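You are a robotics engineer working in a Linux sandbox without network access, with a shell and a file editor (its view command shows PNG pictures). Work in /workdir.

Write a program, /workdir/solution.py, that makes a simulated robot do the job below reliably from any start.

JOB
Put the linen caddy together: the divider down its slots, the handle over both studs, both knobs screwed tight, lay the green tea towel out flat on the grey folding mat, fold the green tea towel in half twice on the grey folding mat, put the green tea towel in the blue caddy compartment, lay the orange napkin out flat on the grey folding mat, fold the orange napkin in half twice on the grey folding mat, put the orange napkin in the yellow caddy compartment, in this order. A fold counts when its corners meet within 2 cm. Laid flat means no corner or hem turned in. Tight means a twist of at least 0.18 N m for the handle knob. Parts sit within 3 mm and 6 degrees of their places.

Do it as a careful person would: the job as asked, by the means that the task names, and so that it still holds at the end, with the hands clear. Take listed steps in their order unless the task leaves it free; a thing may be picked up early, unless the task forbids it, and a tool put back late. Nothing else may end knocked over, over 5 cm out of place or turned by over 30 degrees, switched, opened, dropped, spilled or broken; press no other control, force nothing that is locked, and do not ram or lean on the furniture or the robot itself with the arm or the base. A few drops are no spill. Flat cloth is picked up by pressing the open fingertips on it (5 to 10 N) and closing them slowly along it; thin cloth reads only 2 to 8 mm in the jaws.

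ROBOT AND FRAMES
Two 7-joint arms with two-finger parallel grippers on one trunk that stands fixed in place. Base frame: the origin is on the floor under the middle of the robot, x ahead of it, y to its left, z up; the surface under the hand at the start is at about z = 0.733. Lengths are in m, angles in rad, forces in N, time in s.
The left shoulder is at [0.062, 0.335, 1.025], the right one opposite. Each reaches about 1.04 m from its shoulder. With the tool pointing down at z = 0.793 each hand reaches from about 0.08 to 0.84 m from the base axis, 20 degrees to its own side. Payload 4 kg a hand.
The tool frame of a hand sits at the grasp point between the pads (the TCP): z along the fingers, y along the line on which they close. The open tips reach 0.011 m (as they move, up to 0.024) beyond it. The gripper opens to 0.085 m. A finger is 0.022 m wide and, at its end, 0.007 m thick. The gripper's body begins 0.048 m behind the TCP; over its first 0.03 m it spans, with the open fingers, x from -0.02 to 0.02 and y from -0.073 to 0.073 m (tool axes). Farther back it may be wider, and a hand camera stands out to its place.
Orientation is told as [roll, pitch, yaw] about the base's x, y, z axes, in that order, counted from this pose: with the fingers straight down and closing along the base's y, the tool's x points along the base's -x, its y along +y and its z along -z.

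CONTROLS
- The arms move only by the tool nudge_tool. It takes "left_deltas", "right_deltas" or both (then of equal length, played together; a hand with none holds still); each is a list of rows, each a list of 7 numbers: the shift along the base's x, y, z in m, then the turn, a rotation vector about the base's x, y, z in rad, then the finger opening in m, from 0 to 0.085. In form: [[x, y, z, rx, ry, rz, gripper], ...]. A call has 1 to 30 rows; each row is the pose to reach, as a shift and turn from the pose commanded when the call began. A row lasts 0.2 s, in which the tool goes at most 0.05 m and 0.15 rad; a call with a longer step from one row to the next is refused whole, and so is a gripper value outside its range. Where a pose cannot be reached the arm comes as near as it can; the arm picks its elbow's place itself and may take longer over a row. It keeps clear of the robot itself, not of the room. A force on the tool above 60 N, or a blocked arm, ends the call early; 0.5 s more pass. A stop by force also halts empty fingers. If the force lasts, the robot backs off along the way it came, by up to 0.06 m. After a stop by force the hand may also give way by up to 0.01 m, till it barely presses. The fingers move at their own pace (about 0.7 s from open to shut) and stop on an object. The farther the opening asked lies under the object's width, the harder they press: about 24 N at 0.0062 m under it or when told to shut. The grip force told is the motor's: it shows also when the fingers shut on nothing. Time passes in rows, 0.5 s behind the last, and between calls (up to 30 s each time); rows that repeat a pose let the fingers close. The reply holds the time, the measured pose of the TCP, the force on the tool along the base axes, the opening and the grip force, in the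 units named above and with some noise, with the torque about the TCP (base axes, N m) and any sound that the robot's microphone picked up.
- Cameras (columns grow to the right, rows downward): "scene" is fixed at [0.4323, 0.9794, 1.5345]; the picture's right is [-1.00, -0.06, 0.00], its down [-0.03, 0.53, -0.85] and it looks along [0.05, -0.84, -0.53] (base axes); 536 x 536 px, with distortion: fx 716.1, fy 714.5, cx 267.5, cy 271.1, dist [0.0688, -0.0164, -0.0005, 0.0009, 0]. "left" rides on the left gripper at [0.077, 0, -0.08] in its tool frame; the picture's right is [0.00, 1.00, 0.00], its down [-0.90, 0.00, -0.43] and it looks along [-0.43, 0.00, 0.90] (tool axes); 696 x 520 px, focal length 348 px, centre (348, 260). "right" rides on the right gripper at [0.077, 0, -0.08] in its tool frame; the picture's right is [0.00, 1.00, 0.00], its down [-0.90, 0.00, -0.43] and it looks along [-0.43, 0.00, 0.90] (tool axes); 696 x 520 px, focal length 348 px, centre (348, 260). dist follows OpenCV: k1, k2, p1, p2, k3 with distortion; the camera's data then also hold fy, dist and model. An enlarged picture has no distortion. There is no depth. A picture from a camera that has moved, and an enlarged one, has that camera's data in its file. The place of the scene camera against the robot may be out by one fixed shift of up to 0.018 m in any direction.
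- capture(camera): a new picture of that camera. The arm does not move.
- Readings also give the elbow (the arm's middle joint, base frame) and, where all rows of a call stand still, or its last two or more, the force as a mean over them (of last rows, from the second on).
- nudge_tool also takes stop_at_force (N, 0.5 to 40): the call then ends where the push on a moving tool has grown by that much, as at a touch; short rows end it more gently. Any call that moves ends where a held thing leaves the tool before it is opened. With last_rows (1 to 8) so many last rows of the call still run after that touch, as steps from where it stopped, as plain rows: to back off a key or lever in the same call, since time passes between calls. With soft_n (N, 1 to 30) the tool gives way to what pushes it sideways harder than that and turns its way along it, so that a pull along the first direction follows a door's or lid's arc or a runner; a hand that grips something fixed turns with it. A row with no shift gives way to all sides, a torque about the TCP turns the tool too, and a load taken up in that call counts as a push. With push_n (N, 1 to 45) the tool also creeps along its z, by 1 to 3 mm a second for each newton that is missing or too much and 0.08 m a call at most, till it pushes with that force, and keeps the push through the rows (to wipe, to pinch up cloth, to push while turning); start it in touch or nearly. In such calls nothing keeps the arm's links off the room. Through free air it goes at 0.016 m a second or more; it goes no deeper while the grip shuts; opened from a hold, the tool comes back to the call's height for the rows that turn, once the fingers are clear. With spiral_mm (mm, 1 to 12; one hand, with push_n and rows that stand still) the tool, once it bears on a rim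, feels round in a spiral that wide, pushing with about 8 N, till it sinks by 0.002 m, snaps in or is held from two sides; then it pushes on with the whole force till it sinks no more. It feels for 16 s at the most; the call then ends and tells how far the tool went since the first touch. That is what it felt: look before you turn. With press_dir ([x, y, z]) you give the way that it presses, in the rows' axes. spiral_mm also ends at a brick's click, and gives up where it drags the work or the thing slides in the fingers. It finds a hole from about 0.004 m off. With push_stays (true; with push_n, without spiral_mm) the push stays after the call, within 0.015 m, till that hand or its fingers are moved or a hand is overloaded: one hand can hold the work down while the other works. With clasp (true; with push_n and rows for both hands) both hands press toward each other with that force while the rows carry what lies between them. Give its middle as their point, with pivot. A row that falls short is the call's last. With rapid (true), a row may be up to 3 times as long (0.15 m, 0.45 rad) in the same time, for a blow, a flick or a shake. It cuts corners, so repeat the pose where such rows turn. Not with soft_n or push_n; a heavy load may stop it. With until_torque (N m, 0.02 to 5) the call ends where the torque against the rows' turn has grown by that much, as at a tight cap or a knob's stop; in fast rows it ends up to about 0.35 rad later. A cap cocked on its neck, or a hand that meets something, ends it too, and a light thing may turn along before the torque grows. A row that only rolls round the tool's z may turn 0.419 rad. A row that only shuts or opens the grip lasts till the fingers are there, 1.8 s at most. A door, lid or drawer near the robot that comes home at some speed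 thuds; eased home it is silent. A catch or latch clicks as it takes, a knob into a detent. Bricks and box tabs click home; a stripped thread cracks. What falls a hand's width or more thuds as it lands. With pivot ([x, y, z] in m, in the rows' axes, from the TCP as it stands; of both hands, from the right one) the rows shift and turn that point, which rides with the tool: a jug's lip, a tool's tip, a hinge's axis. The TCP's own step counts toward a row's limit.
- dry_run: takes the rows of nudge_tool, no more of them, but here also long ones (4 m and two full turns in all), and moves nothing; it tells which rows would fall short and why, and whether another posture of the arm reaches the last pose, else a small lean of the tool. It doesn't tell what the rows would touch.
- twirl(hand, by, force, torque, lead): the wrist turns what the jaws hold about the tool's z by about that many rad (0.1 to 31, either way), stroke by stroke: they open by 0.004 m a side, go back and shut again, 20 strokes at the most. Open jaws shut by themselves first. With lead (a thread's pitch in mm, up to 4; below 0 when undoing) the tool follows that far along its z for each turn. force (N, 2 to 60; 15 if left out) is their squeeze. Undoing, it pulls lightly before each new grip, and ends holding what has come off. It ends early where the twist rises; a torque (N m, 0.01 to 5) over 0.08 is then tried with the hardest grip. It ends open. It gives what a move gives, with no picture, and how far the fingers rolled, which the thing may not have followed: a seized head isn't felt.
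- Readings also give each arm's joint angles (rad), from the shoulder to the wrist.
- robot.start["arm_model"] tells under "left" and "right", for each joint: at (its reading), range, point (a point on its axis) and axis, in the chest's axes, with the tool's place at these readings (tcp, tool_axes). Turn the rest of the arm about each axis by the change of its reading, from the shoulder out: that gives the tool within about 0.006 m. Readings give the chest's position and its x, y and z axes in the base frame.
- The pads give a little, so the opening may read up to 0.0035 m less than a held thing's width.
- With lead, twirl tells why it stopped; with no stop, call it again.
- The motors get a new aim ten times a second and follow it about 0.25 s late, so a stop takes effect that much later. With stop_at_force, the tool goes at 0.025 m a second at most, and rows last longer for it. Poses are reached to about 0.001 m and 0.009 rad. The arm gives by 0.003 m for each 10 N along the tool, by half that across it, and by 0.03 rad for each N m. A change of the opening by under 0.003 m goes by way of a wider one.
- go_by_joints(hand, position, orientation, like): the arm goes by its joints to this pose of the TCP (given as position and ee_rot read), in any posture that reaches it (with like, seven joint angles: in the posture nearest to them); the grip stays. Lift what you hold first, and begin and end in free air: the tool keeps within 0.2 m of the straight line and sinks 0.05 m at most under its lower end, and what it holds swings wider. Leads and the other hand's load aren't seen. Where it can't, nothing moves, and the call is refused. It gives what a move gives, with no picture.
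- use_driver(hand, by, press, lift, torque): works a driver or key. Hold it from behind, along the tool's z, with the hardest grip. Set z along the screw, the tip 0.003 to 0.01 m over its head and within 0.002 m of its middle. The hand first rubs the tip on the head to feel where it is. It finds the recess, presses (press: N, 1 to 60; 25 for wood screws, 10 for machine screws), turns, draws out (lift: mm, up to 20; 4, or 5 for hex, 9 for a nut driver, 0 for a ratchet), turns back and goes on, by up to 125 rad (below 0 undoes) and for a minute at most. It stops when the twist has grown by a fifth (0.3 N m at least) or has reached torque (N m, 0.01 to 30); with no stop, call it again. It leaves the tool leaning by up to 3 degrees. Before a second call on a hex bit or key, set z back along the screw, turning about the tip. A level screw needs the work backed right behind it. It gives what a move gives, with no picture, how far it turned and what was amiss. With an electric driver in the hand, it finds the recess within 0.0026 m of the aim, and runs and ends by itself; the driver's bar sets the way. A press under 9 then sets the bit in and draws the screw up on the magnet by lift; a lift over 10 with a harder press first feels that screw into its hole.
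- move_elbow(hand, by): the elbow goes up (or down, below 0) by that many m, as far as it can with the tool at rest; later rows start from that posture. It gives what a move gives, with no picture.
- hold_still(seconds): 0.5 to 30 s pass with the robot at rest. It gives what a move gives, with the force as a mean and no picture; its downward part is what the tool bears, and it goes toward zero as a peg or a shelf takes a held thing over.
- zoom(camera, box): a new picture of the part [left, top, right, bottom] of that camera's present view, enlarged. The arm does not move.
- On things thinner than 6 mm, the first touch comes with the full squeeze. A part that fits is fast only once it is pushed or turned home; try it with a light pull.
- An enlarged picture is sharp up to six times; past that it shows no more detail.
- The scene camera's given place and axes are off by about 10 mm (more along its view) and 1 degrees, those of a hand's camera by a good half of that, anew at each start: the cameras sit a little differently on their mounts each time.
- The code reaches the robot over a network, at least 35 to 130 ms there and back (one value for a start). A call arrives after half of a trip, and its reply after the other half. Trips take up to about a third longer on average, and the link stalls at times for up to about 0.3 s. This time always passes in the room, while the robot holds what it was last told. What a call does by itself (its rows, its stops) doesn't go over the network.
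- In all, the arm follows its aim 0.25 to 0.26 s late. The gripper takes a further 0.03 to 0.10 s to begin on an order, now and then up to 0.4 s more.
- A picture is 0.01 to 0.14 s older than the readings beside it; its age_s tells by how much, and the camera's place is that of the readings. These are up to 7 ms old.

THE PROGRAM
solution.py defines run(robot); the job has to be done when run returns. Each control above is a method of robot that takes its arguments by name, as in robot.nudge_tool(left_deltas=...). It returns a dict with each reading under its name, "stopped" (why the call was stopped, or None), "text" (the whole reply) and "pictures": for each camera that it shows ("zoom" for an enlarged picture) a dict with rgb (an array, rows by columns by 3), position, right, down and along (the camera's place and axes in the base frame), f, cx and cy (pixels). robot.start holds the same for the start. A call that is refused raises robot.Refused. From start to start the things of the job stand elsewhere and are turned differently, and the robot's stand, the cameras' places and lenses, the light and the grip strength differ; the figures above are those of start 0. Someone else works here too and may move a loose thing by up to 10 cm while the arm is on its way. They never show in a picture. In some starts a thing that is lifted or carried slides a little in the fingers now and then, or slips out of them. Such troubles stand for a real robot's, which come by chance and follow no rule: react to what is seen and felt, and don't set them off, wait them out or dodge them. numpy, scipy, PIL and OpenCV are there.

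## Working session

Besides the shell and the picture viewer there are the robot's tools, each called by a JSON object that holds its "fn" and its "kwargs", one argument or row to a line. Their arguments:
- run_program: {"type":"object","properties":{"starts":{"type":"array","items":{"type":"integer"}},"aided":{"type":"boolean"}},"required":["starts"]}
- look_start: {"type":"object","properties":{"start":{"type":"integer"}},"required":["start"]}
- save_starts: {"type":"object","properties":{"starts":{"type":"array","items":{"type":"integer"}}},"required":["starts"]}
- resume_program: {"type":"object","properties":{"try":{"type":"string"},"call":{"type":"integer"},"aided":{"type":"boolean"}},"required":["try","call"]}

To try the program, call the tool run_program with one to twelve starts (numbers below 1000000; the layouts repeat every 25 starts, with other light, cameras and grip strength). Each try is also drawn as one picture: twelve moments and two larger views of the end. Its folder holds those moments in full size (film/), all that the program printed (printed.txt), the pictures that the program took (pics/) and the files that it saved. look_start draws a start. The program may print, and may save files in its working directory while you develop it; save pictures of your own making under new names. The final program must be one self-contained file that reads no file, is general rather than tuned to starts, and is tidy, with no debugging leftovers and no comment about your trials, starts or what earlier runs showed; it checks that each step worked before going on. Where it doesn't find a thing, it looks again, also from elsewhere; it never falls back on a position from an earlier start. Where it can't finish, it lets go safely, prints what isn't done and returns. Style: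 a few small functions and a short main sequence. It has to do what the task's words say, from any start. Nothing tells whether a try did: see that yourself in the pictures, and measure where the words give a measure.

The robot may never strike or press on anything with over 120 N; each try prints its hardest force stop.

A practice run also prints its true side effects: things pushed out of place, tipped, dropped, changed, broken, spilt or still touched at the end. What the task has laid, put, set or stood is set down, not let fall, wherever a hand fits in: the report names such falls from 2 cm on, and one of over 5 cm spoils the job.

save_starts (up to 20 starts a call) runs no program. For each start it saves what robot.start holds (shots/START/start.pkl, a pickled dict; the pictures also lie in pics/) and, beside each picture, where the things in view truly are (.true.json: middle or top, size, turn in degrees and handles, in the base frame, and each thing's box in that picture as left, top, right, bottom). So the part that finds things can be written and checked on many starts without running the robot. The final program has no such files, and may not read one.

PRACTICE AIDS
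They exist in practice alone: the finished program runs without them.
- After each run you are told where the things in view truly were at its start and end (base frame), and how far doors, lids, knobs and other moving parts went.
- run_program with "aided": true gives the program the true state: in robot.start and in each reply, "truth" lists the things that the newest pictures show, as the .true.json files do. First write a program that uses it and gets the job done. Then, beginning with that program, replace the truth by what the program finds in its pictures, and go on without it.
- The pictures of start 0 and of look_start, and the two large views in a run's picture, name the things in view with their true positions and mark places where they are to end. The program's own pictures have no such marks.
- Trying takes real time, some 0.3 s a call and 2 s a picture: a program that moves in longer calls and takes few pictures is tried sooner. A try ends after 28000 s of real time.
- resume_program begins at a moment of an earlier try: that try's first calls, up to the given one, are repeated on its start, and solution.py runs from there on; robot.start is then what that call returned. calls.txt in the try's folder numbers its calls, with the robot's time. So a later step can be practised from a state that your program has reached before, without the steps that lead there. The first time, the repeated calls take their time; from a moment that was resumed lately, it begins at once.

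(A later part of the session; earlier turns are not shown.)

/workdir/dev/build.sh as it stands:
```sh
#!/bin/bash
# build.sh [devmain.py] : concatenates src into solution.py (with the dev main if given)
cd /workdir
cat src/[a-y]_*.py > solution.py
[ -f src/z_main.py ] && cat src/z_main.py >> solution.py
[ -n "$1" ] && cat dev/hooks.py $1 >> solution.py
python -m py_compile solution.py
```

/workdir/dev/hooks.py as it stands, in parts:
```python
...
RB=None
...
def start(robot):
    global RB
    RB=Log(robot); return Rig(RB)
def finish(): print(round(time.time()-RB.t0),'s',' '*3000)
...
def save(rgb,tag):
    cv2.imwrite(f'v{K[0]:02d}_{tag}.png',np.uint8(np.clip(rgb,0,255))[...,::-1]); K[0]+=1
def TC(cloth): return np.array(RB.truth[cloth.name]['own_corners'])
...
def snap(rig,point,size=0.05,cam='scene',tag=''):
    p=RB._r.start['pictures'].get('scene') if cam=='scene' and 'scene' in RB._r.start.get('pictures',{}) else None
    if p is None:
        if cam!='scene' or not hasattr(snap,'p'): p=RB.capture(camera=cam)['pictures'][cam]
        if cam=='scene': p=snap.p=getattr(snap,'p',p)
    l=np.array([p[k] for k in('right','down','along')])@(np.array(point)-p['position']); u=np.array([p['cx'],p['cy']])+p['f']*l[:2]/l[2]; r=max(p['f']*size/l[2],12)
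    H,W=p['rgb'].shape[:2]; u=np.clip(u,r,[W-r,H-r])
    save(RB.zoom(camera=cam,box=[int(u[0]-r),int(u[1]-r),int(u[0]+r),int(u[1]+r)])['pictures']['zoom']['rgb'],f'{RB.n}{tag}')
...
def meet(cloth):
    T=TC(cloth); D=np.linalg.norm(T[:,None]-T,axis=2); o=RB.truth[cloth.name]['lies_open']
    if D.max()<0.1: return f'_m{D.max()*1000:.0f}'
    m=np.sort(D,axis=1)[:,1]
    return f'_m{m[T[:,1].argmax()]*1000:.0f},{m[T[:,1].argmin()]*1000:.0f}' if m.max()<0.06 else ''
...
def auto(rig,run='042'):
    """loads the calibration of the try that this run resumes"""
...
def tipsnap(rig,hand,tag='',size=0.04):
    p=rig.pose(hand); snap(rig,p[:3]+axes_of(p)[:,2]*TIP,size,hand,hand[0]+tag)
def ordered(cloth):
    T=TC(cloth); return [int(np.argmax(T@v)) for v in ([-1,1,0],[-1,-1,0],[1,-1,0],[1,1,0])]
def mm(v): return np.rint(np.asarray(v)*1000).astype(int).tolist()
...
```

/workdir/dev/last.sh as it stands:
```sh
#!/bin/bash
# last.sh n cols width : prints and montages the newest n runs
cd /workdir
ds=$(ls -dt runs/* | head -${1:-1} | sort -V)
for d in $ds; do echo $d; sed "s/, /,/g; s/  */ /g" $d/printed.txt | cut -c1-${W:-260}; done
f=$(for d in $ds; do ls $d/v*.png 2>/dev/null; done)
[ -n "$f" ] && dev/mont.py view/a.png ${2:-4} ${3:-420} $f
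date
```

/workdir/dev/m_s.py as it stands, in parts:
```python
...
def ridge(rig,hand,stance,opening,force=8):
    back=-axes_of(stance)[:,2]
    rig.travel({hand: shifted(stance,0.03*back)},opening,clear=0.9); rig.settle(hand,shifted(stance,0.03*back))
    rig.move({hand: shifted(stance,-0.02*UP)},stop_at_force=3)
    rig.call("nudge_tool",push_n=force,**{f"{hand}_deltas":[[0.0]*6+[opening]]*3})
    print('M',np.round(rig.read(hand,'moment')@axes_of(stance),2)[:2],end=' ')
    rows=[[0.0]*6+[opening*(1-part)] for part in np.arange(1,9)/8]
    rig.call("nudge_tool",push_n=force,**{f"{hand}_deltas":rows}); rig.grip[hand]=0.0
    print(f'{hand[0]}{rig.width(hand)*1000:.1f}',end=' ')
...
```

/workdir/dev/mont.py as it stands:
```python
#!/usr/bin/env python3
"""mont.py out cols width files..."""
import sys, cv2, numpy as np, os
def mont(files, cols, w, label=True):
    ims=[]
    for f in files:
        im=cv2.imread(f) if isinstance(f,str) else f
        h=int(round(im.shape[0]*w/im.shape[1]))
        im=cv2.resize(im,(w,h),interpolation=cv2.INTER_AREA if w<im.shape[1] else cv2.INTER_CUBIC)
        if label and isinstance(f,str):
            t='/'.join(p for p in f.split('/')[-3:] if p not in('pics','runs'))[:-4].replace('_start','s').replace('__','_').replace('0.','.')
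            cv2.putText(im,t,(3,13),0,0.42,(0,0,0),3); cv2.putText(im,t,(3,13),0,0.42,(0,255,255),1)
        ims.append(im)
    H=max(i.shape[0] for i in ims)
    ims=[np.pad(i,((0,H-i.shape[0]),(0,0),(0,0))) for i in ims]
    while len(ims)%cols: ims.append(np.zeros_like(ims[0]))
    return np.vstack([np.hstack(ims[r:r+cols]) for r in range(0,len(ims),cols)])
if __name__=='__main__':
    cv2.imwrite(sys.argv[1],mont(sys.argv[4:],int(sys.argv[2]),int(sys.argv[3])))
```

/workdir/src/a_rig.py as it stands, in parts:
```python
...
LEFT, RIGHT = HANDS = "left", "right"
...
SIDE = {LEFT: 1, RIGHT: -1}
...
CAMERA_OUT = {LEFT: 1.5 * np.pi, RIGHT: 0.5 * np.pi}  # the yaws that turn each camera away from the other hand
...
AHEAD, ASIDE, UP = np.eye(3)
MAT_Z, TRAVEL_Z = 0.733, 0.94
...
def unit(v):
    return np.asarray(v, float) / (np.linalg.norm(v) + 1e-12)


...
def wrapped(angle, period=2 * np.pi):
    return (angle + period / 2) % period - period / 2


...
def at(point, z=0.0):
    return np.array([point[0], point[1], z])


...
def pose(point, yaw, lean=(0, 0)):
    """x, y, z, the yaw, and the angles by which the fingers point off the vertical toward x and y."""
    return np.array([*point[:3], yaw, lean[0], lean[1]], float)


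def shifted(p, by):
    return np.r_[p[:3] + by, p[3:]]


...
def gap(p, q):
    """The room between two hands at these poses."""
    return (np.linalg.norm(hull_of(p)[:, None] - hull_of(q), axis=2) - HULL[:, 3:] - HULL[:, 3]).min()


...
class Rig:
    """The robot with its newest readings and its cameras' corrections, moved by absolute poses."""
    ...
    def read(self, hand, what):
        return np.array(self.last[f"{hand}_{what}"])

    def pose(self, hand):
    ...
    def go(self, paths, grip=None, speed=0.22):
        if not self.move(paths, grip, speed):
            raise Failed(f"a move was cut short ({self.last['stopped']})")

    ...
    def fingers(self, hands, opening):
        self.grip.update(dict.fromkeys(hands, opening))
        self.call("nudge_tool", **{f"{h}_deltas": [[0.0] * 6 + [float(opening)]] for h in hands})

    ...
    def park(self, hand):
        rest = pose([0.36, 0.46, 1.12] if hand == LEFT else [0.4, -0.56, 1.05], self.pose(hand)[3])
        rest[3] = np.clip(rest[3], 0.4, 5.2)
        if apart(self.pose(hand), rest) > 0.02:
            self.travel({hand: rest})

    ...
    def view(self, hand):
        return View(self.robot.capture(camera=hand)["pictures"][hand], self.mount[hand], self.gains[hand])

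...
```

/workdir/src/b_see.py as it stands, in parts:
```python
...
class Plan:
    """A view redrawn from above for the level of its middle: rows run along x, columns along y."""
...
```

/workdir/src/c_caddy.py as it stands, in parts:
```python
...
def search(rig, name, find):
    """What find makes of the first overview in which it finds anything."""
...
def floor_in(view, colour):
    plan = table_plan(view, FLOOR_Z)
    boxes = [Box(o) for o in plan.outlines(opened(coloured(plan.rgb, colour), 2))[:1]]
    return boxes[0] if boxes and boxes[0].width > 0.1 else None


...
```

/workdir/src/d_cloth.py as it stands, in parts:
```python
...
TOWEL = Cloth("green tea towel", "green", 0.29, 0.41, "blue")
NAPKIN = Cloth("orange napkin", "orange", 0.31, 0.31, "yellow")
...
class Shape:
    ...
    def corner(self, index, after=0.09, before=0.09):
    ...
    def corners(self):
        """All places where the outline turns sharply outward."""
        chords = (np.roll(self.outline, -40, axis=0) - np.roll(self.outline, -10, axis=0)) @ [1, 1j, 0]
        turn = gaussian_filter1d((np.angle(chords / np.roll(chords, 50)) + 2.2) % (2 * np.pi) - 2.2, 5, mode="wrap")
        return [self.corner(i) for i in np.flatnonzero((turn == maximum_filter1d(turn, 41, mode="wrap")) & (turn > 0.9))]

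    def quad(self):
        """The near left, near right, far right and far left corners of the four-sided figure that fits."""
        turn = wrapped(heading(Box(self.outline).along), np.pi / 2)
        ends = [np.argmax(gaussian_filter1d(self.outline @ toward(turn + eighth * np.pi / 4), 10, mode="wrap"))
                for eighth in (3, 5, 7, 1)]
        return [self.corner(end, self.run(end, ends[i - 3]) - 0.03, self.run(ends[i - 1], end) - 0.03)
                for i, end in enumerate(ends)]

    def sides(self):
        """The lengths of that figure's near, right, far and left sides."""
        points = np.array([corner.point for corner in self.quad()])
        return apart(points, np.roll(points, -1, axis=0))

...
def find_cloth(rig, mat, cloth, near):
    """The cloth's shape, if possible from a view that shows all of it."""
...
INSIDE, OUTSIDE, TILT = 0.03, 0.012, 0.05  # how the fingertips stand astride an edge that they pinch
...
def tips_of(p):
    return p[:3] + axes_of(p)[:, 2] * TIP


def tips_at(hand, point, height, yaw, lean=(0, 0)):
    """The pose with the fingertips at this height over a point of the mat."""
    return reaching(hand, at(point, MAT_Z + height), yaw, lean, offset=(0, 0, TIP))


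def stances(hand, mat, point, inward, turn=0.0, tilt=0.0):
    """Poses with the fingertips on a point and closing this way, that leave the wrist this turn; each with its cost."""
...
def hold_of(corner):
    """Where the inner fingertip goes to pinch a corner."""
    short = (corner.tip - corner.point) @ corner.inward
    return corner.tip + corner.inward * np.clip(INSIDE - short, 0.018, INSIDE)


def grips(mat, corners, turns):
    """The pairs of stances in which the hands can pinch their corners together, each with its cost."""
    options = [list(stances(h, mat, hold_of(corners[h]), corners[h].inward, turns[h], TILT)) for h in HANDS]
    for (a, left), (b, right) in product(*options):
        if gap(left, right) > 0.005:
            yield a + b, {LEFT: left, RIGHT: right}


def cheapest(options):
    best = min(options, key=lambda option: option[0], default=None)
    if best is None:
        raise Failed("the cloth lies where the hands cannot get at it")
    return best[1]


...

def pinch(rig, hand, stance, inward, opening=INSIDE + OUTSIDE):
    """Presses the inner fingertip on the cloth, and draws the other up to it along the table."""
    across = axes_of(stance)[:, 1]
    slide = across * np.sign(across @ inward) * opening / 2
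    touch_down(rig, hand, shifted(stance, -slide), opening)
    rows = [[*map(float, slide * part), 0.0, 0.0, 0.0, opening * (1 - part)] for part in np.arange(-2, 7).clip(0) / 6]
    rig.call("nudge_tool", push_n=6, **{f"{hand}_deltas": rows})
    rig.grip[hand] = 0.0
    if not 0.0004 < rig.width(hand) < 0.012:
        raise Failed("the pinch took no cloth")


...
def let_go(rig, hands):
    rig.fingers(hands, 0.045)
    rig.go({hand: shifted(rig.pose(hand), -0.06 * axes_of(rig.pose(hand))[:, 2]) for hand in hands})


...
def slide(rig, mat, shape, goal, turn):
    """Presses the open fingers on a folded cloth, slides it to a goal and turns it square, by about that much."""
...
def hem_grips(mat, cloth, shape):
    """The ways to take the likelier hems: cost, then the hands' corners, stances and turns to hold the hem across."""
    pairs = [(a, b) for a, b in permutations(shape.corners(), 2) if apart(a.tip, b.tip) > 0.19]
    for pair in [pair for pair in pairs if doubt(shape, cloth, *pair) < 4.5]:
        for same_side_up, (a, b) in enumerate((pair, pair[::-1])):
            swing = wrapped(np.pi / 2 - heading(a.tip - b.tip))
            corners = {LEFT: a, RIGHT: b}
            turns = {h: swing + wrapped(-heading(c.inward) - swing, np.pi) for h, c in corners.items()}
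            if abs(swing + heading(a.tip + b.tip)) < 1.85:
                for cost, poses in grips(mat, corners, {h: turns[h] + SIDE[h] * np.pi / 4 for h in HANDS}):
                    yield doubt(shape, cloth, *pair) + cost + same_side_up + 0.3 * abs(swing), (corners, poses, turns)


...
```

View /workdir/view/a.png

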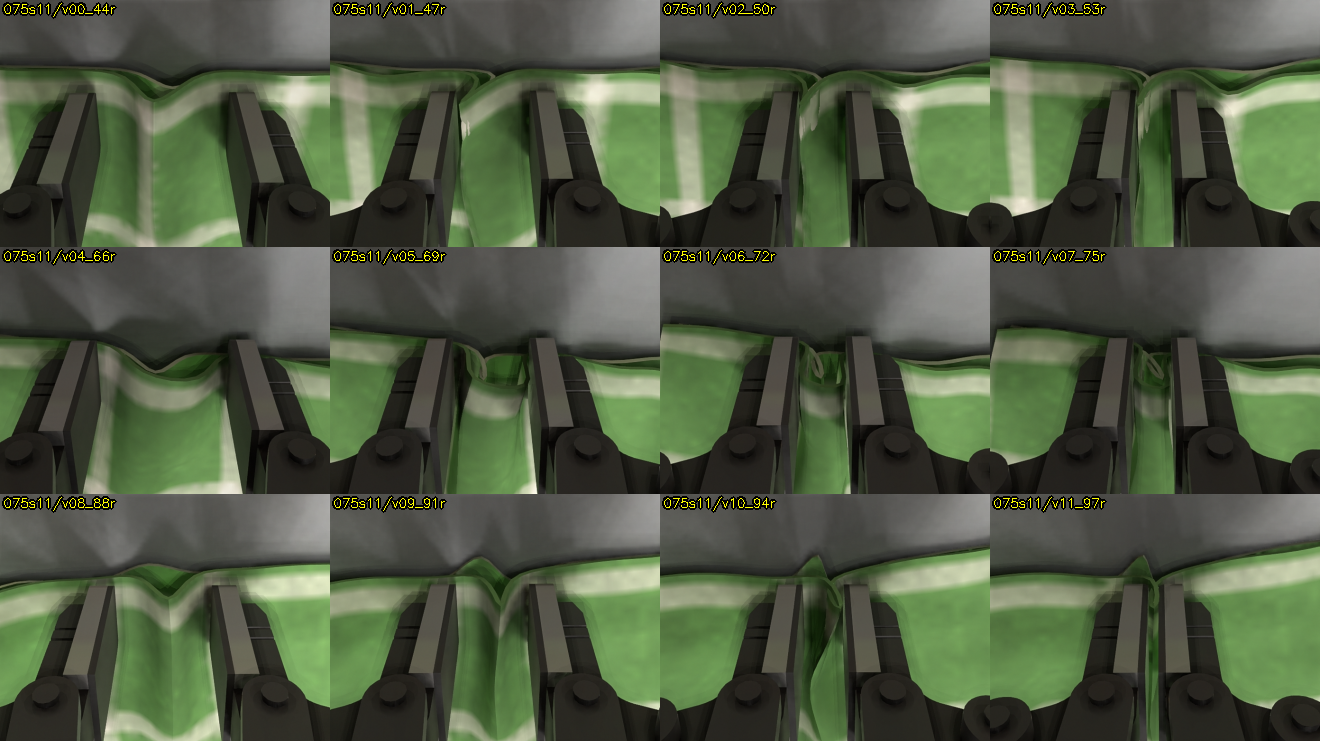

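```bash
cd /workdir && for r in 073 074; do grep -n "nudge" runs/${r}_start11/log.txt | tail -22 | sed -E 's/ r\[[^]]*\]//g; s/ M\[[^]]*\]//g; s/ q7=[-0-9.]*//g; s/nudge_tool //; s/_deltas//g; s/\([0-9.]*s\)//' | cut -c1-190 | head -17; done
```

```text
43:43 t=528.5  {'left': 1} | L p[0.4942,-0.1444,0.7871] F[0.1,-0.2,0.0] o0.0598 g0.0
44:44 t=529.4  {'left': 1} | L p[0.495,-0.1431,0.7858] F[-0.1,-0.1,-0.1] o0.0598 g0.1
45:45 t=530.2  {'left': 1} | L p[0.4954,-0.1427,0.7861] F[0.1,-0.8,-0.1] o0.0598 g0.0
46:46 t=532.5  {'left': 2,'stop_at_force': 3} | L p[0.4947,-0.1425,0.7542] F[0.2,-0.9,1.7] o0.0598 g0.5 STOP:stopped in row 2 (left hand): the force on the tool changed by as much as was ask
47:47 t=533.8  {'push_n': 8,'left': 3} | L p[0.4952,-0.1433,0.7537] F[-0.3,0.2,7.7] o0.0606 g2.0 {'left_mean force': [-0.51,0.69,5.94],'right_mean force': [-0.07,0.06,0.2]}
48:48 t=537.6  {'push_n': 8,'left': 8} | L p[0.4954,-0.1441,0.7591] F[0.5,-0.2,7.2] o0.0036 g29.4 {'left_mean force': [-0.52,-0.13,9.21],'right_mean force': [0.09,-0.08,0.07]}
49:49 t=541.2  {'right': 15} | R p[0.4899,-0.3177,0.7851] F[-0.8,0.0,-0.6] o0.0599 g0.1
50:50 t=542.1  {'right': 1} | R p[0.4916,-0.3187,0.7863] F[0.4,-0.8,1.0] o0.0599 g0.1
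51:51 t=542.9  {'right': 1} | R p[0.4892,-0.3183,0.7862] F[-0.6,1.2,-0.2] o0.0599 g0.0
52:52 t=543.8  {'right': 1} | R p[0.4892,-0.3183,0.7869] F[-0.1,-0.2,0.0] o0.0599 g0.1
53:53 t=546.1  {'right': 2,'stop_at_force': 3} | R p[0.4897,-0.3197,0.7548] F[-0.4,0.5,1.8] o0.0603 g0.8 STOP:stopped in row 2 (right hand): the force on the tool changed by as much as was a
54:54 t=547.3  {'push_n': 8,'right': 3} | R p[0.4902,-0.3198,0.754] F[-1.5,0.0,8.8] o0.061 g2.2 {'left_mean force': [0.07,0.03,0.59],'right_mean force': [-0.74,0.04,6.02]}
55:55 t=555.8  {'push_n': 8,'right': 8} | R p[0.4917,-0.3201,0.7597] F[0.4,0.7,9.0] o0.0078 g4.5 {'left_mean force': [0.06,-0.06,0.79],'right_mean force': [0.3,-0.05,8.5]}
56:56 t=557.0  {'left': 3,'right': 3} | L p[0.496,-0.1428,0.8132] F[0.3,-0.1,-0.4] o0.0036 g30.2 | R p[0.4894,-0.3176,0.8115] F[0.3,0.2,0.5] o0.0038 g29.8
58:58 t=558.7  {'left': 4,'right': 4} | L p[0.491,-0.1396,0.9259] F[-0.7,-0.5,0.0] o0.0036 g29.8 | R p[0.4934,-0.3188,0.9224] F[-0.3,0.7,-0.3] o0.0038 g29.6
59:59 t=560.1  {'left': 13,'right': 13,'stop_at_force': 1.2} | L p[0.4921,-0.139,0.9256] F[-1.0,-1.2,0.3] o0.0036 g29.5 | R p[0.4922,-0.3213,0.9218] F[0.4,0.9,-0.5] o0.0038 g29.8 STOP:stoppe
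60:60 t=563.1  {'left': 12,'right': 12} | L p[0.2695,-0.1398,0.9004] F[1.3,0.5,0.0] o0.0036 g30.0 | R p[0.2681,-0.3177,0.8997] F[-0.3,0.2,-0.3] o0.0038 g29.8
44:44 t=532.4  {'push_n': 8,'left': 3} | L p[0.4913,-0.1467,0.7557] F[0.0,1.7,7.5] o0.0503 g1.2 {'left_mean force': [-0.08,0.53,5.51],'right_mean force': [-0.23,-0.08,-0.07]}
45:45 t=540.8  {'push_n': 8,'left': 8} | L p[0.4916,-0.1472,0.759] F[-0.2,1.2,9.0] o0.0065 g5.3 {'left_mean force': [-0.56,0.05,8.34],'right_mean force': [-0.01,0.01,0.05]}
46:46 t=544.5  {'right': 15} | R p[0.4838,-0.3191,0.7876] F[0.2,-0.5,0.6] o0.05 g0.1
47:47 t=545.3  {'right': 1} | R p[0.4849,-0.3204,0.7851] F[-0.4,-0.8,0.2] o0.05 g0.0
48:48 t=547.4  {'right': 2,'stop_at_force': 3} | R p[0.4868,-0.32,0.7565] F[-0.6,-0.2,1.7] o0.0504 g0.2 STOP:stopped in row 2 (right hand): the force on the tool changed by as much as was as
49:49 t=548.7  {'push_n': 8,'right': 3} | R p[0.4871,-0.3201,0.756] F[-1.2,2.0,8.1] o0.0508 g1.6 {'left_mean force': [0.0,0.04,0.95],'right_mean force': [-0.85,0.54,6.03]}
50:50 t=552.3  {'push_n': 8,'right': 8} | R p[0.4869,-0.32,0.7606] F[-0.6,0.5,8.7] o0.0088 g28.2 {'left_mean force': [0.1,0.01,1.0],'right_mean force': [-0.74,0.24,9.04]}
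51:51 t=553.7  {'left': 3,'right': 3} | L p[0.4901,-0.146,0.8149] F[0.5,0.1,0.1] o0.0065 g4.7 | R p[0.4832,-0.3195,0.813] F[0.0,0.2,0.3] o0.0073 g23.8
52:52 t=555.2  {'left': 4,'right': 4} | L p[0.488,-0.1461,0.9225] F[-0.9,0.0,-0.3] o0.0065 g4.8 | R p[0.4917,-0.322,0.9217] F[0.8,-0.6,0.5] o0.0073 g24.0
53:53 t=557.0  {'left': 13,'right': 13,'stop_at_force': 1.2} | L p[0.4886,-0.1408,0.921] F[2.3,-0.7,-0.3] o0.0065 g4.7 | R p[0.4906,-0.3258,0.9199] F[-0.5,1.2,-0.5] o0.0073 g23.0 STOP:stoppe
54:54 t=560.5  {'left': 14,'right': 14} | L p[0.1761,-0.1415,0.8332] F[0.9,0.1,0.0] o0.0062 g4.3 | R p[0.185,-0.3233,0.8311] F[0.9,-0.3,-0.2] o0.0069 g22.5
56:56 t=563.2  {'left': 10,'right': 10} | L p[0.4057,-0.1441,0.7697] F[-0.9,0.4,0.1] o0.0062 g3.7 | R p[0.405,-0.3217,0.771] F[1.1,0.1,-0.1] o0.0072 g23.8
58:58 t=565.8  {'left': 9,'right': 9} | L p[0.2372,-0.1426,0.9044] F[0.5,-1.1,1.6] o0.0062 g4.1 | R p[0.2406,-0.3255,0.8999] F[-1.3,0.7,-0.6] o0.0072 g23.9
60:60 t=570.1  {'left': 17,'right': 17} | L p[0.605,-0.1448,0.7712] F[-0.7,1.0,0.2] o0.0034 g30.0 | R p[0.6049,-0.3198,0.7718] F[0.0,-0.5,1.1] o0.0072 g23.7
62:62 t=574.1  {'left': 16,'right': 16} | L p[0.2431,-0.1399,0.8996] F[-0.4,-1.0,-0.6] o0.0034 g30.1 | R p[0.2417,-0.3232,0.9024] F[-0.4,0.9,-0.6] o0.0072 g23.7
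64:64 t=577.0  {'left': 7,'right': 7} | L p[0.5468,-0.1465,0.7711] F[-0.2,0.0,1.6] o0.0034 g29.8 | R p[0.5481,-0.3288,0.7713] F[-0.2,0.7,1.3] o0.0072 g23.2
66:66 t=582.2  {'left': 18,'right': 18} | L p[0.1733,-0.1433,0.8347] F[0.6,0.5,0.0] o0.0034 g29.4 | R p[0.1828,-0.3204,0.8275] F[0.3,0.1,-0.2] o0.0069 g23.4
```

```bash
cd /workdir && sed -n '/^def stow/,/^import sys/p' runs/056_start11/solution.py | head -30; tail -22 runs/056_start11/solution.py | cut -c1-250
```

```text
def stow(rig, mat, cloth, shape):
    """Takes the packet by its spine and draws it over the caddy's rim, so that it settles flat in its compartment."""
    floor = search(rig, f"{cloth.floor} compartment", lambda view: floor_in(view, cloth.floor))
    floor = floor_in(rig.look(RIGHT, floor.middle, 0.38, 0.5 * np.pi, 0.1), cloth.floor) or floor
    near_l, near_r, far_r, far_l = shape.quad()
    inward = np.cross(unit(far_l.point - near_l.point), UP)
    start = (near_l.point + far_l.point) / 2 + inward * 0.04
    stance = cheapest((cost + abs(p[3] - np.pi), p) for cost, p in stances(RIGHT, mat, start, inward, 0, TILT))
    pinch(rig, RIGHT, stance, inward, 0.06)
    end = floor.middle + [0.01 * np.sign(floor.middle[0] - mat.middle[0]), 0.03 - cloth.width / 4, 0]
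    rig.go({RIGHT: [tips_at(RIGHT, start + inward * 0.08, 0.11, stance[3]), tips_at(RIGHT, start + inward * 0.1, 0.15, np.pi)]
            + [tips_at(RIGHT, end + ASIDE * back, up, np.pi) for back, up in ((0.22, 0.15), (0.18, 0.125), (0.1, 0.085), (0.04, 0.05), (0, 0.02))]}, speed=0.1)
    rig.fingers([RIGHT], 0.04)
    rig.go({RIGHT: shifted(rig.pose(RIGHT), 0.1 * UP)})
    return floor

import sys, time, traceback, functools; sys.path.insert(0,'/workdir/dev')
def held(rig,cloth,h):
    p=rig.pose(h); A=axes_of(p); tip=p[:3]+A[:,2]*TIP; T=TC(cloth); return mm((T[np.argmin(np.linalg.norm(T-tip,axis=1))]-tip)@A)
def run(robot):
    rig=start(robot)
    try:
        mat=load(rig,'042_start11'); cloth=TOWEL; rig.view(RIGHT)
        shape=find_cloth(rig,mat,cloth,np.array(RB.truth[cloth.name]['centre']))
        rel=lambda: mm(TC(cloth)-TC(cloth)[3])[:3]
        floor = search(rig, f"{cloth.floor} compartment", lambda view: floor_in(view, cloth.floor))
        near_l, near_r, far_r, far_l = shape.quad(); print(rel())
        inward = np.cross(UP,unit(far_r.point - near_r.point))
        begin = (near_r.point + far_r.point) / 2 + inward * 0.035
        stance = cheapest((cost + abs(p[3] - np.pi), p) for cost, p in stances(RIGHT, mat, begin, inward, 0, 0.08))
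        pinch(rig, RIGHT, stance, inward, 0.05); print(rel()); tipsnap(rig,RIGHT,size=0.08)
        end = floor.middle + [0.01 * np.sign(floor.middle[0] - mat.middle[0]), -0.075, 0]
        for back, up in ((0.24,0.06),(0.2, 0.08), (0.12, 0.07), (0.05, 0.045), (0, 0.016)):
            rig.go({RIGHT: tips_at(RIGHT, end + ASIDE * back, up, np.pi)}, speed=0.1); snap(rig,rig.pose(RIGHT)[:3]+[0,0.05,-0.04],0.16); print(rel())
        rig.fingers([RIGHT], 0.03)
        rig.go({RIGHT: shifted(rig.pose(RIGHT), 0.1 * UP)})
        v=rig.look(RIGHT,floor.middle,0.35,np.pi/2,0.2); save(Plan(v,floor.middle,0.17).rgb,meet(cloth)); print('IN',meet(cloth),RB.truth[cloth.name]['top_z'],rel())
    except Exception: traceback.print_exc(file=sys.stdout,limit=-1)
    finish()
```

```bash
cd /workdir && cp src/e_fold.py dev/old_e_fold.py && cp src/d_cloth.py dev/old_d_cloth2.py && cat > src/e_fold.py <<'EOF'


# ---------------------------------------------------------------- folding and stowing

VAR = dict(open1=0.05, open2=0.05, inset=0.013, force=8, high=False, stow_in=0.035, stow_up=0.0)  # DEV
TRAILING = np.array([-0.45, 0])  # the fingers' lean when they draw a cloth away from the robot


def ridge_grips(mat, shape, inset):
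    """The stances, with their cost, at the two ends of the line across the cloth's middle."""
    near_l, near_r, far_r, far_l = (corner.point for corner in shape.quad())
    across = unit(near_l + far_l - near_r - far_r)
    ends = {LEFT: (near_l + far_l) / 2 - 0.016 * across, RIGHT: (near_r + far_r) / 2 + inset * across}
    for cost, poses in together({h: stances(h, mat, ends[h], np.cross(across, UP)) for h in HANDS}):
        yield cost + abs(poses[RIGHT][5]) + 0.05 * sum(abs(poses[h][3] - CAMERA_OUT[h]) for h in HANDS), poses


def fold(rig, mat, shape, opening, inset):
    """Lifts the cloth by its middle line and draws the hanging halves over the table's edge, which closes them up."""
    def hands(way):
        return {h: [tips_at(h, [edge + ahead, tips_of(poses[h])[1]], up, poses[h][3] - wrapped(poses[h][3], np.pi / 2),
                            TRAILING + [0, poses[h][5]]) for ahead, up in way] for h in HANDS}
    poses, drop, edge = cheapest(ridge_grips(mat, shape, inset)), shape.sides()[1::2].mean() / 2, mat.low[0] - 0.02
    rig.park(RIGHT)
    for hand in HANDS:
        pinch(rig, hand, poses[hand], np.zeros(3), opening, VAR['force'])
    rig.go({hand: shifted(poses[hand], 0.06 * UP) for hand in HANDS}, speed=0.1)
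    rig.go(hands([(shape.middle[0] - edge, drop + 0.01), (-0.03, drop + 0.01), (-0.03, drop - 0.07)]), speed=0.15)
    rig.go(hands([(0.06, 0.05), (drop, 0.03), (drop + 0.14, 0.018)]), speed=0.12)
    let_go(rig, HANDS)
    return at([edge + 0.14 + drop / 2, shape.middle[1]], MAT_Z)


def find_floor(rig, cloth):
    floor = search(rig, f"{cloth.floor} compartment", lambda view: floor_in(view, cloth.floor))
    return floor_in(rig.look(RIGHT, floor.middle, 0.38, 0.5 * np.pi, 0.1), cloth.floor) or floor


def stow(rig, mat, shape, floor):
    """Takes the packet by its spine and draws it over the caddy's rim, so that it settles flat in its compartment."""
    _, near, far, _ = (corner.point for corner in shape.quad())
    inward = np.cross(UP, unit(far - near))
    options = stances(RIGHT, mat, (near + far) / 2 + inward * VAR['stow_in'], inward, 0, 0.08)
    pinch(rig, RIGHT, cheapest((cost + abs(p[3] - np.pi), p) for cost, p in options), inward, VAR['stow_in'] + 0.015)
    end = floor.middle + [0.01 * np.sign(floor.middle[0] - mat.middle[0]), -0.075, 0]
    way = ((0.24, 0.06), (0.2, 0.08), (0.12, 0.07), (0.05, 0.045), (0, 0.016))
    rig.go({RIGHT: [tips_at(RIGHT, end + ASIDE * back, up + VAR['stow_up'] * (back > 0.1), np.pi) for back, up in way]}, speed=0.1)
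    rig.fingers([RIGHT], 0.03)
    rig.go({RIGHT: shifted(rig.pose(RIGHT), 0.1 * UP)})
EOF
python - <<'EOF'
s=open('/workdir/src/d_cloth.py').read()
s=s.replace('''def grips(mat, corners, turns):
    """The pairs of stances in which the hands can pinch their corners together, each with its cost."""
    options = [list(stances(h, mat, hold_of(corners[h]), corners[h].inward, turns[h], TILT)) for h in HANDS]
    for (a, left), (b, right) in product(*options):
        if gap(left, right) > 0.005:
            yield a + b, {LEFT: left, RIGHT: right}
''','''def together(options):
    """The pairs of the hands' stances that leave room for each other, each with its cost."""
    for (a, left), (b, right) in product(options[LEFT], options[RIGHT]):
        if gap(left, right) > 0.005:
            yield a + b, {LEFT: left, RIGHT: right}
''').replace('''                for cost, poses in grips(mat, corners, {h: turns[h] + SIDE[h] * np.pi / 4 for h in HANDS}):
''','''                for cost, poses in together({h: stances(h, mat, hold_of(c), c.inward, turns[h] + SIDE[h] * np.pi / 4, TILT)
                                             for h, c in corners.items()}):
''').replace("def pinch(rig, hand, stance, inward, opening=INSIDE + OUTSIDE):","def pinch(rig, hand, stance, inward, opening=INSIDE + OUTSIDE, force=6):").replace("push_n=6,","push_n=force,")
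open('/workdir/src/d_cloth.py','w').write(s)
EOF
cat > dev/m_f.py <<'EOF'
def run(robot):
    rig=start(robot)
    try:
        mat=auto(rig); rig.view(RIGHT)
        cloth=max((TOWEL,NAPKIN),key=lambda c:RB.truth.get(c.name,{}).get('lies_open',0))
        shape=find_cloth(rig,mat,cloth,np.array(RB.truth[cloth.name]['centre'])); o=ordered(cloth)
        def rel(k): T=TC(cloth)[o]; return mm(T[[3,2,1]]-T[0]) if k else mm([T[3]-T[0],T[2]-T[1]])
        def look(near,k):
            print(); shape=find_cloth(rig,mat,cloth,near)
            print(rel(k),'sides',mm(shape.sides()),end=' '); return shape
        shape=look(fold(rig,mat,shape,0.05,0.013),0)
        shape=look(slide(rig,mat,shape,at([max(0.47,mat.low[0]+0.185),mat.middle[1]+0.05],MAT_Z),np.pi/2),0); print()
        shape=look(fold(rig,mat,shape,0.06,0.02),1); snap(rig,shape.middle,0.13)
        floor=find_floor(rig,cloth)
        shape=look(slide(rig,mat,shape,at([floor.middle[0],mat.low[1]+0.17],MAT_Z),-np.pi/2),1)
        stow(rig,mat,shape,floor)
        v=rig.look(RIGHT,floor.middle,0.3,np.pi/2,0.2); save(Plan(v,floor.middle,0.14,0.0005).rgb,meet(cloth)); print('IN',meet(cloth),RB.truth[cloth.name]['top_z'],rel(1)); snap(rig,floor.middle,0.13)
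    except Exception: traceback.print_exc(file=sys.stdout,limit=-1)
    finish()
EOF
dev/build.sh dev/m_f.py
```

```text
(no output)
```

{"fn": "resume_program", "kwargs": {
  "try": "042_start11",
  "call": 329,
  "aided": true
}}

```text
start 11: the program ran to its end; ended at 900 s after 67 calls; force stops 0; side effects: none; picture: runs/076_start11/film.png
truly, at the start (base frame, m): caddy divider middle [0.327, -0.205, 0.761], turned 87.0 degrees; caddy handle middle [0.584, -0.222, 0.741], turned 6.0 degrees; handle knob middle [0.362, -0.456, 0.744], turned 138.0 degrees; handle knob middle [0.505, -0.376, 0.744], turned 36.0 degrees; green tea towel middle [0.294, 0.027, 0.747], its own corners [[0.287, 0.116, 0.731], [0.251, 0.057, 0.733], [0.389, -0.057, 0.734], [0.313, 0.005, 0.781]], 26% lying open; grey folding mat top [0.5, -0.285, 0.733], turned -90.0 degrees; blue caddy compartment top [0.378, -0.645, 0.736], turned -90.0 degrees; orange napkin middle [0.58, 0.085, 0.746], its own corners [[0.623, 0.095, 0.732], [0.668, 0.046, 0.734], [0.582, -0.029, 0.731], [0.518, 0.2, 0.732]], 31% lying open; yellow caddy compartment top [0.621, -0.645, 0.736], turned -90.0 degrees; linen caddy middle [0.49, -0.645, 0.805], turned -90.0 degrees; fountain tower middle [0.44, 0.278, 0.797], turned -90.0 degrees; fountain auger middle [0.535, 0.297, 0.819], turned -90.0 degrees; small tier middle [0.325, 0.293, 0.743], turned -90.0 degrees
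truly, at the end (base frame, m): caddy divider middle [0.51, -0.646, 0.764], turned 90.0 degrees; caddy handle middle [0.51, -0.645, 0.858], turned 90.0 degrees; handle knob middle [0.51, -0.762, 0.883], turned 138.0 degrees; handle knob middle [0.51, -0.528, 0.883], turned 36.0 degrees; green tea towel middle [0.363, -0.644, 0.747], its own corners [[0.303, -0.749, 0.737], [0.275, -0.54, 0.75], [0.256, -0.543, 0.771], [0.269, -0.743, 0.751]], 32% lying open; grey folding mat top [0.5, -0.285, 0.733], turned -90.0 degrees; blue caddy compartment top [0.378, -0.644, 0.736], turned -90.0 degrees; orange napkin middle [0.634, -0.639, 0.741], its own corners [[0.6, -0.539, 0.748], [0.542, -0.606, 0.737], [0.541, -0.581, 0.739], [0.593, -0.538, 0.749]], 29% lying open; yellow caddy compartment top [0.621, -0.645, 0.736], turned -90.0 degrees; linen caddy middle [0.49, -0.644, 0.805], turned -90.0 degrees; fountain base middle [0.44, 0.533, 0.772], turned -90.0 degrees; fountain tower middle [0.44, 0.278, 0.797], turned -90.0 degrees; fountain crown middle [0.3, 0.398, 0.742], turned -90.0 degrees; tier spacer middle [0.29, 0.492, 0.738], turned -90.0 degrees; medium tier middle [0.425, 0.383, 0.743], turned -90.0 degrees; tier spacer middle [0.29, 0.572, 0.738], turned -90.0 degrees
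```

```bash
cd /workdir && W=400 dev/last.sh 1 4 350
```

```text
runs/076_start11
042_start11
|0@3 o98 l7.9 r1.9 
|1@20 o52_m9,7 [[9,1,1],[0,6,-4]] sides [319,158,312,155] 
|2@27 o51_m9,7 [[-1,9,2],[-6,0,-4]] sides [157,315,154,316] 
l3.6 r10.9 
|3@44 o28_m82 [[-38,72,3],[-40,72,0],[-6,3,-2]] sides [172,165,147,187] 
|5@57 o28_m82 [[67,47,3],[66,49,0],[2,7,-2]] sides [164,148,188,171] r1.8 IN _m89 0.77 [[58,67,11],[51,68,12],[-1,25,2]]
267 s 
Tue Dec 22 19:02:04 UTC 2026
```

View /workdir/view/a.png

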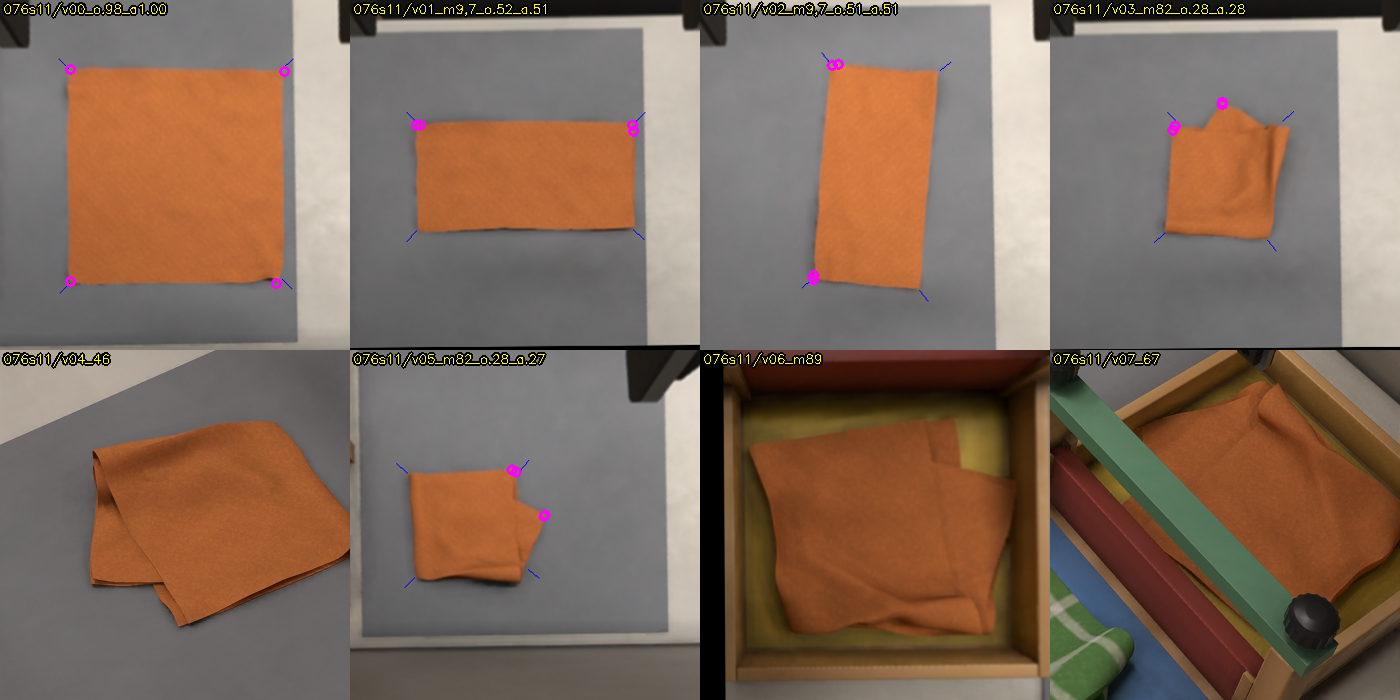

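```bash
cd /workdir && cat > dev/lg.sh <<'EOF'
#!/bin/bash
# lg.sh run from to
awk -v a=$2 -v b=$3 '$1>=a && $1<=b' /workdir/runs/$1/log.txt | sed -E "s/ M\[[^]]*\]//g; s/ q7=[-0-9.]*//g; s/nudge_tool //; s/_deltas//g; s/\([0-9.]*s\)//; s/\{'left_mean force[^}]*\}//; s/ t=[0-9.]*//; s/([0-9]\.[0-9]{3})[0-9]/\1/g; s/0\././g; s/'//g; s/  */ /g" | cut -c1-${W:-230}
EOF
chmod +x dev/lg.sh; dev/lg.sh 076_start11 32 40; ls runs/076_start11/film; grep -E "^(37|38|39) " runs/076_start11/log.txt | cut -c1-20
```

```text
32 {push_n: 8,left: 9} | L p[.477,-.168,.760] r[.002,-.36,-1.666] F[.8,.0,8.9] o.003 g8.5 
33 {right: 14} | R p[.464,-.293,.815] r[-.002,.002,1.475] F[.6,.2,.6] o.059 g.1
34 {right: 3} | R p[.462,-.289,.772] r[.007,-.002,1.475] F[-.6,-.8,.2] o.059 g.1
35 {right: 1,stop_at_force: 3} | R p[.463,-.292,.753] r[.0,.002,1.475] F[.6,-.1,1.7] o.060 g.4 STOP:stopped in row 1 (right hand): the force on the tool changed by as much as was asked; the commanded pose now lies on the rows line
36 {push_n: 8,right: 9} | R p[.464,-.291,.759] r[-.007,-.002,1.473] F[-.3,1.0,7.2] o.010 g27.9 
37 {left: 3,right: 3} | L p[.478,-.163,.815] r[-.002,-.348,-1.665] F[.5,.0,-.9] o.003 g9.0 | R p[.463,-.292,.812] r[.005,.002,1.473] F[.0,.3,-.1] o.009 g25.4
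38 {left: 17,right: 17} | L p[.180,-.164,.837] r[-.471,-.341,-1.494] F[.9,-.4,-.2] o.003 g8.6 | R p[.181,-.294,.841] r[.45,.0,1.567] F[.5,1.1,.0] o.009 g25.0
39 {left: 15,right: 15} | L p[.506,-.169,.771] r[-.468,-.333,-1.485] F[.0,.7,-.1] o.003 g8.2 | R p[.503,-.291,.771] r[.45,.0,1.576] F[.1,.2,-.7] o.009 g25.7
40 {left: 1,right: 1} | L p[.506,-.169,.771] r[-.468,-.335,-1.485] F[.1,.1,-.4] o.044 g.1 | R p[.503,-.291,.771] r[.45,.0,1.576] F[-.1,-.5,.5] o.045 g.1 
00_736s.png
01_736s.png
02_776s.png
03_776s.png
04_821s.png
05_821s.png
06_853s.png
07_853s.png
08_899s.png
09_899s.png
10_900s.png
11_900s.png
37 t=833.4 (4.9s) nu
38 t=837.6 (17.4s) n
39 t=841.4 (14.4s) n
```

```bash
cd /workdir && cat > dev/m_s.py <<'EOF'
_go=Rig.go; ON=[0]
def go(rig,paths,grip=None,speed=0.22):
    if ON[0] and len(paths)==2 and rig.grip[RIGHT]==0 and np.ndim(paths[LEFT])==2:
        for i in range(len(paths[LEFT])):
            _go(rig,{h:paths[h][i] for h in HANDS},grip,speed); snap(rig,(rig.pose(LEFT)+rig.pose(RIGHT))[:3]/2-[0.0,0,0.08],0.13); T=TC(NAPKIN); print(mm(T-tips_of(rig.pose(RIGHT))))
    else:
        _go(rig,paths,grip,speed)
        if ON[0] and len(paths)==2 and rig.grip[RIGHT]==0:
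            for h in HANDS: tipsnap(rig,h,'',0.09)
Rig.go=go
EOF
sed -e '/floor/d' -e 's/^\(        \)shape=look(fold(rig,mat,shape,0.06/\1ON[0]=1; shape=look(fold(rig,mat,shape,0.06/' -e 's/shape=find_cloth/shape=_find/' dev/m_f.py >> dev/m_s.py; dev/build.sh dev/m_s.py
```

```text
(no output)
```

{"fn": "resume_program", "kwargs": {
  "try": "042_start11",
  "call": 329,
  "aided": true
}}

```text
start 11: the program ran to its end; ended at 869 s after 60 calls; force stops 0; side effects: none; picture: runs/077_start11/film.png
truly, at the start (base frame, m): caddy divider middle [0.327, -0.205, 0.761], turned 87.0 degrees; caddy handle middle [0.584, -0.222, 0.741], turned 6.0 degrees; handle knob middle [0.362, -0.456, 0.744], turned 138.0 degrees; handle knob middle [0.505, -0.376, 0.744], turned 36.0 degrees; green tea towel middle [0.294, 0.027, 0.747], its own corners [[0.287, 0.116, 0.731], [0.251, 0.057, 0.733], [0.389, -0.057, 0.734], [0.313, 0.005, 0.781]], 26% lying open; grey folding mat top [0.5, -0.285, 0.733], turned -90.0 degrees; blue caddy compartment top [0.378, -0.645, 0.736], turned -90.0 degrees; orange napkin middle [0.58, 0.085, 0.746], its own corners [[0.623, 0.095, 0.732], [0.668, 0.046, 0.734], [0.582, -0.029, 0.731], [0.518, 0.2, 0.732]], 31% lying open; yellow caddy compartment top [0.621, -0.645, 0.736], turned -90.0 degrees; linen caddy middle [0.49, -0.645, 0.805], turned -90.0 degrees; fountain tower middle [0.44, 0.278, 0.797], turned -90.0 degrees; fountain auger middle [0.535, 0.297, 0.819], turned -90.0 degrees; small tier middle [0.325, 0.293, 0.743], turned -90.0 degrees
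truly, at the end (base frame, m): caddy divider middle [0.51, -0.646, 0.764], turned 90.0 degrees; caddy handle middle [0.51, -0.645, 0.858], turned 90.0 degrees; handle knob middle [0.51, -0.762, 0.883], turned 138.0 degrees; handle knob middle [0.51, -0.528, 0.883], turned 36.0 degrees; green tea towel middle [0.363, -0.644, 0.747], its own corners [[0.303, -0.749, 0.737], [0.275, -0.54, 0.75], [0.256, -0.543, 0.771], [0.269, -0.743, 0.751]], 32% lying open; grey folding mat top [0.5, -0.285, 0.733], turned -90.0 degrees; blue caddy compartment top [0.378, -0.644, 0.736], turned -90.0 degrees; orange napkin middle [0.452, -0.244, 0.736], its own corners [[0.384, -0.319, 0.74], [0.396, -0.329, 0.74], [0.383, -0.321, 0.734], [0.384, -0.323, 0.737]], 26% lying open; yellow caddy compartment top [0.621, -0.645, 0.736], turned -90.0 degrees; fountain base middle [0.44, 0.533, 0.772], turned -90.0 degrees; fountain tower middle [0.44, 0.278, 0.797], turned -90.0 degrees; fountain crown middle [0.3, 0.398, 0.742], turned -90.0 degrees; medium tier middle [0.425, 0.383, 0.743], turned -90.0 degrees; fountain auger middle [0.535, 0.297, 0.819], turned -90.0 degrees; small tier middle [0.325, 0.293, 0.743], turned -90.0 degrees; auger cap middle [0.53, 0.398, 0.742], turned -90.0 degrees
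```

```bash
cd /workdir && W=400 dev/last.sh 1 3 400
```

```text
runs/077_start11
042_start11
l6.2 r5.9 
[[7,2,2],[-5,6,-3]] sides [321,154,314,157] 
[[-2,8,2],[-7,-5,-3]] sides [157,317,154,315] 
l3.2 r3.7 [[-10,-23,-123],[-9,-34,-108],[5,-21,-126],[-8,-23,-124]]
[[-9,-27,-123],[-6,-37,-108],[5,-24,-127],[-6,-27,-125]]
[[1,-18,-125],[-8,-25,-79],[14,-21,-126],[4,-22,-126]]
[[-80,-28,-88],[-80,-38,-71],[-69,-30,-93],[-75,-31,-90]]
[[-109,-29,-23],[-94,-39,-22],[-110,-31,-28],[-108,-33,-25]]
[[-115,-27,-10],[-101,-38,-10],[-116,-30,-16],[-114,-31,-13]]

[[-12,10,0],[-12,6,-3],[-13,8,-6]] sides [162,160,152,157] 224 s 
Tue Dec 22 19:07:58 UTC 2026
```

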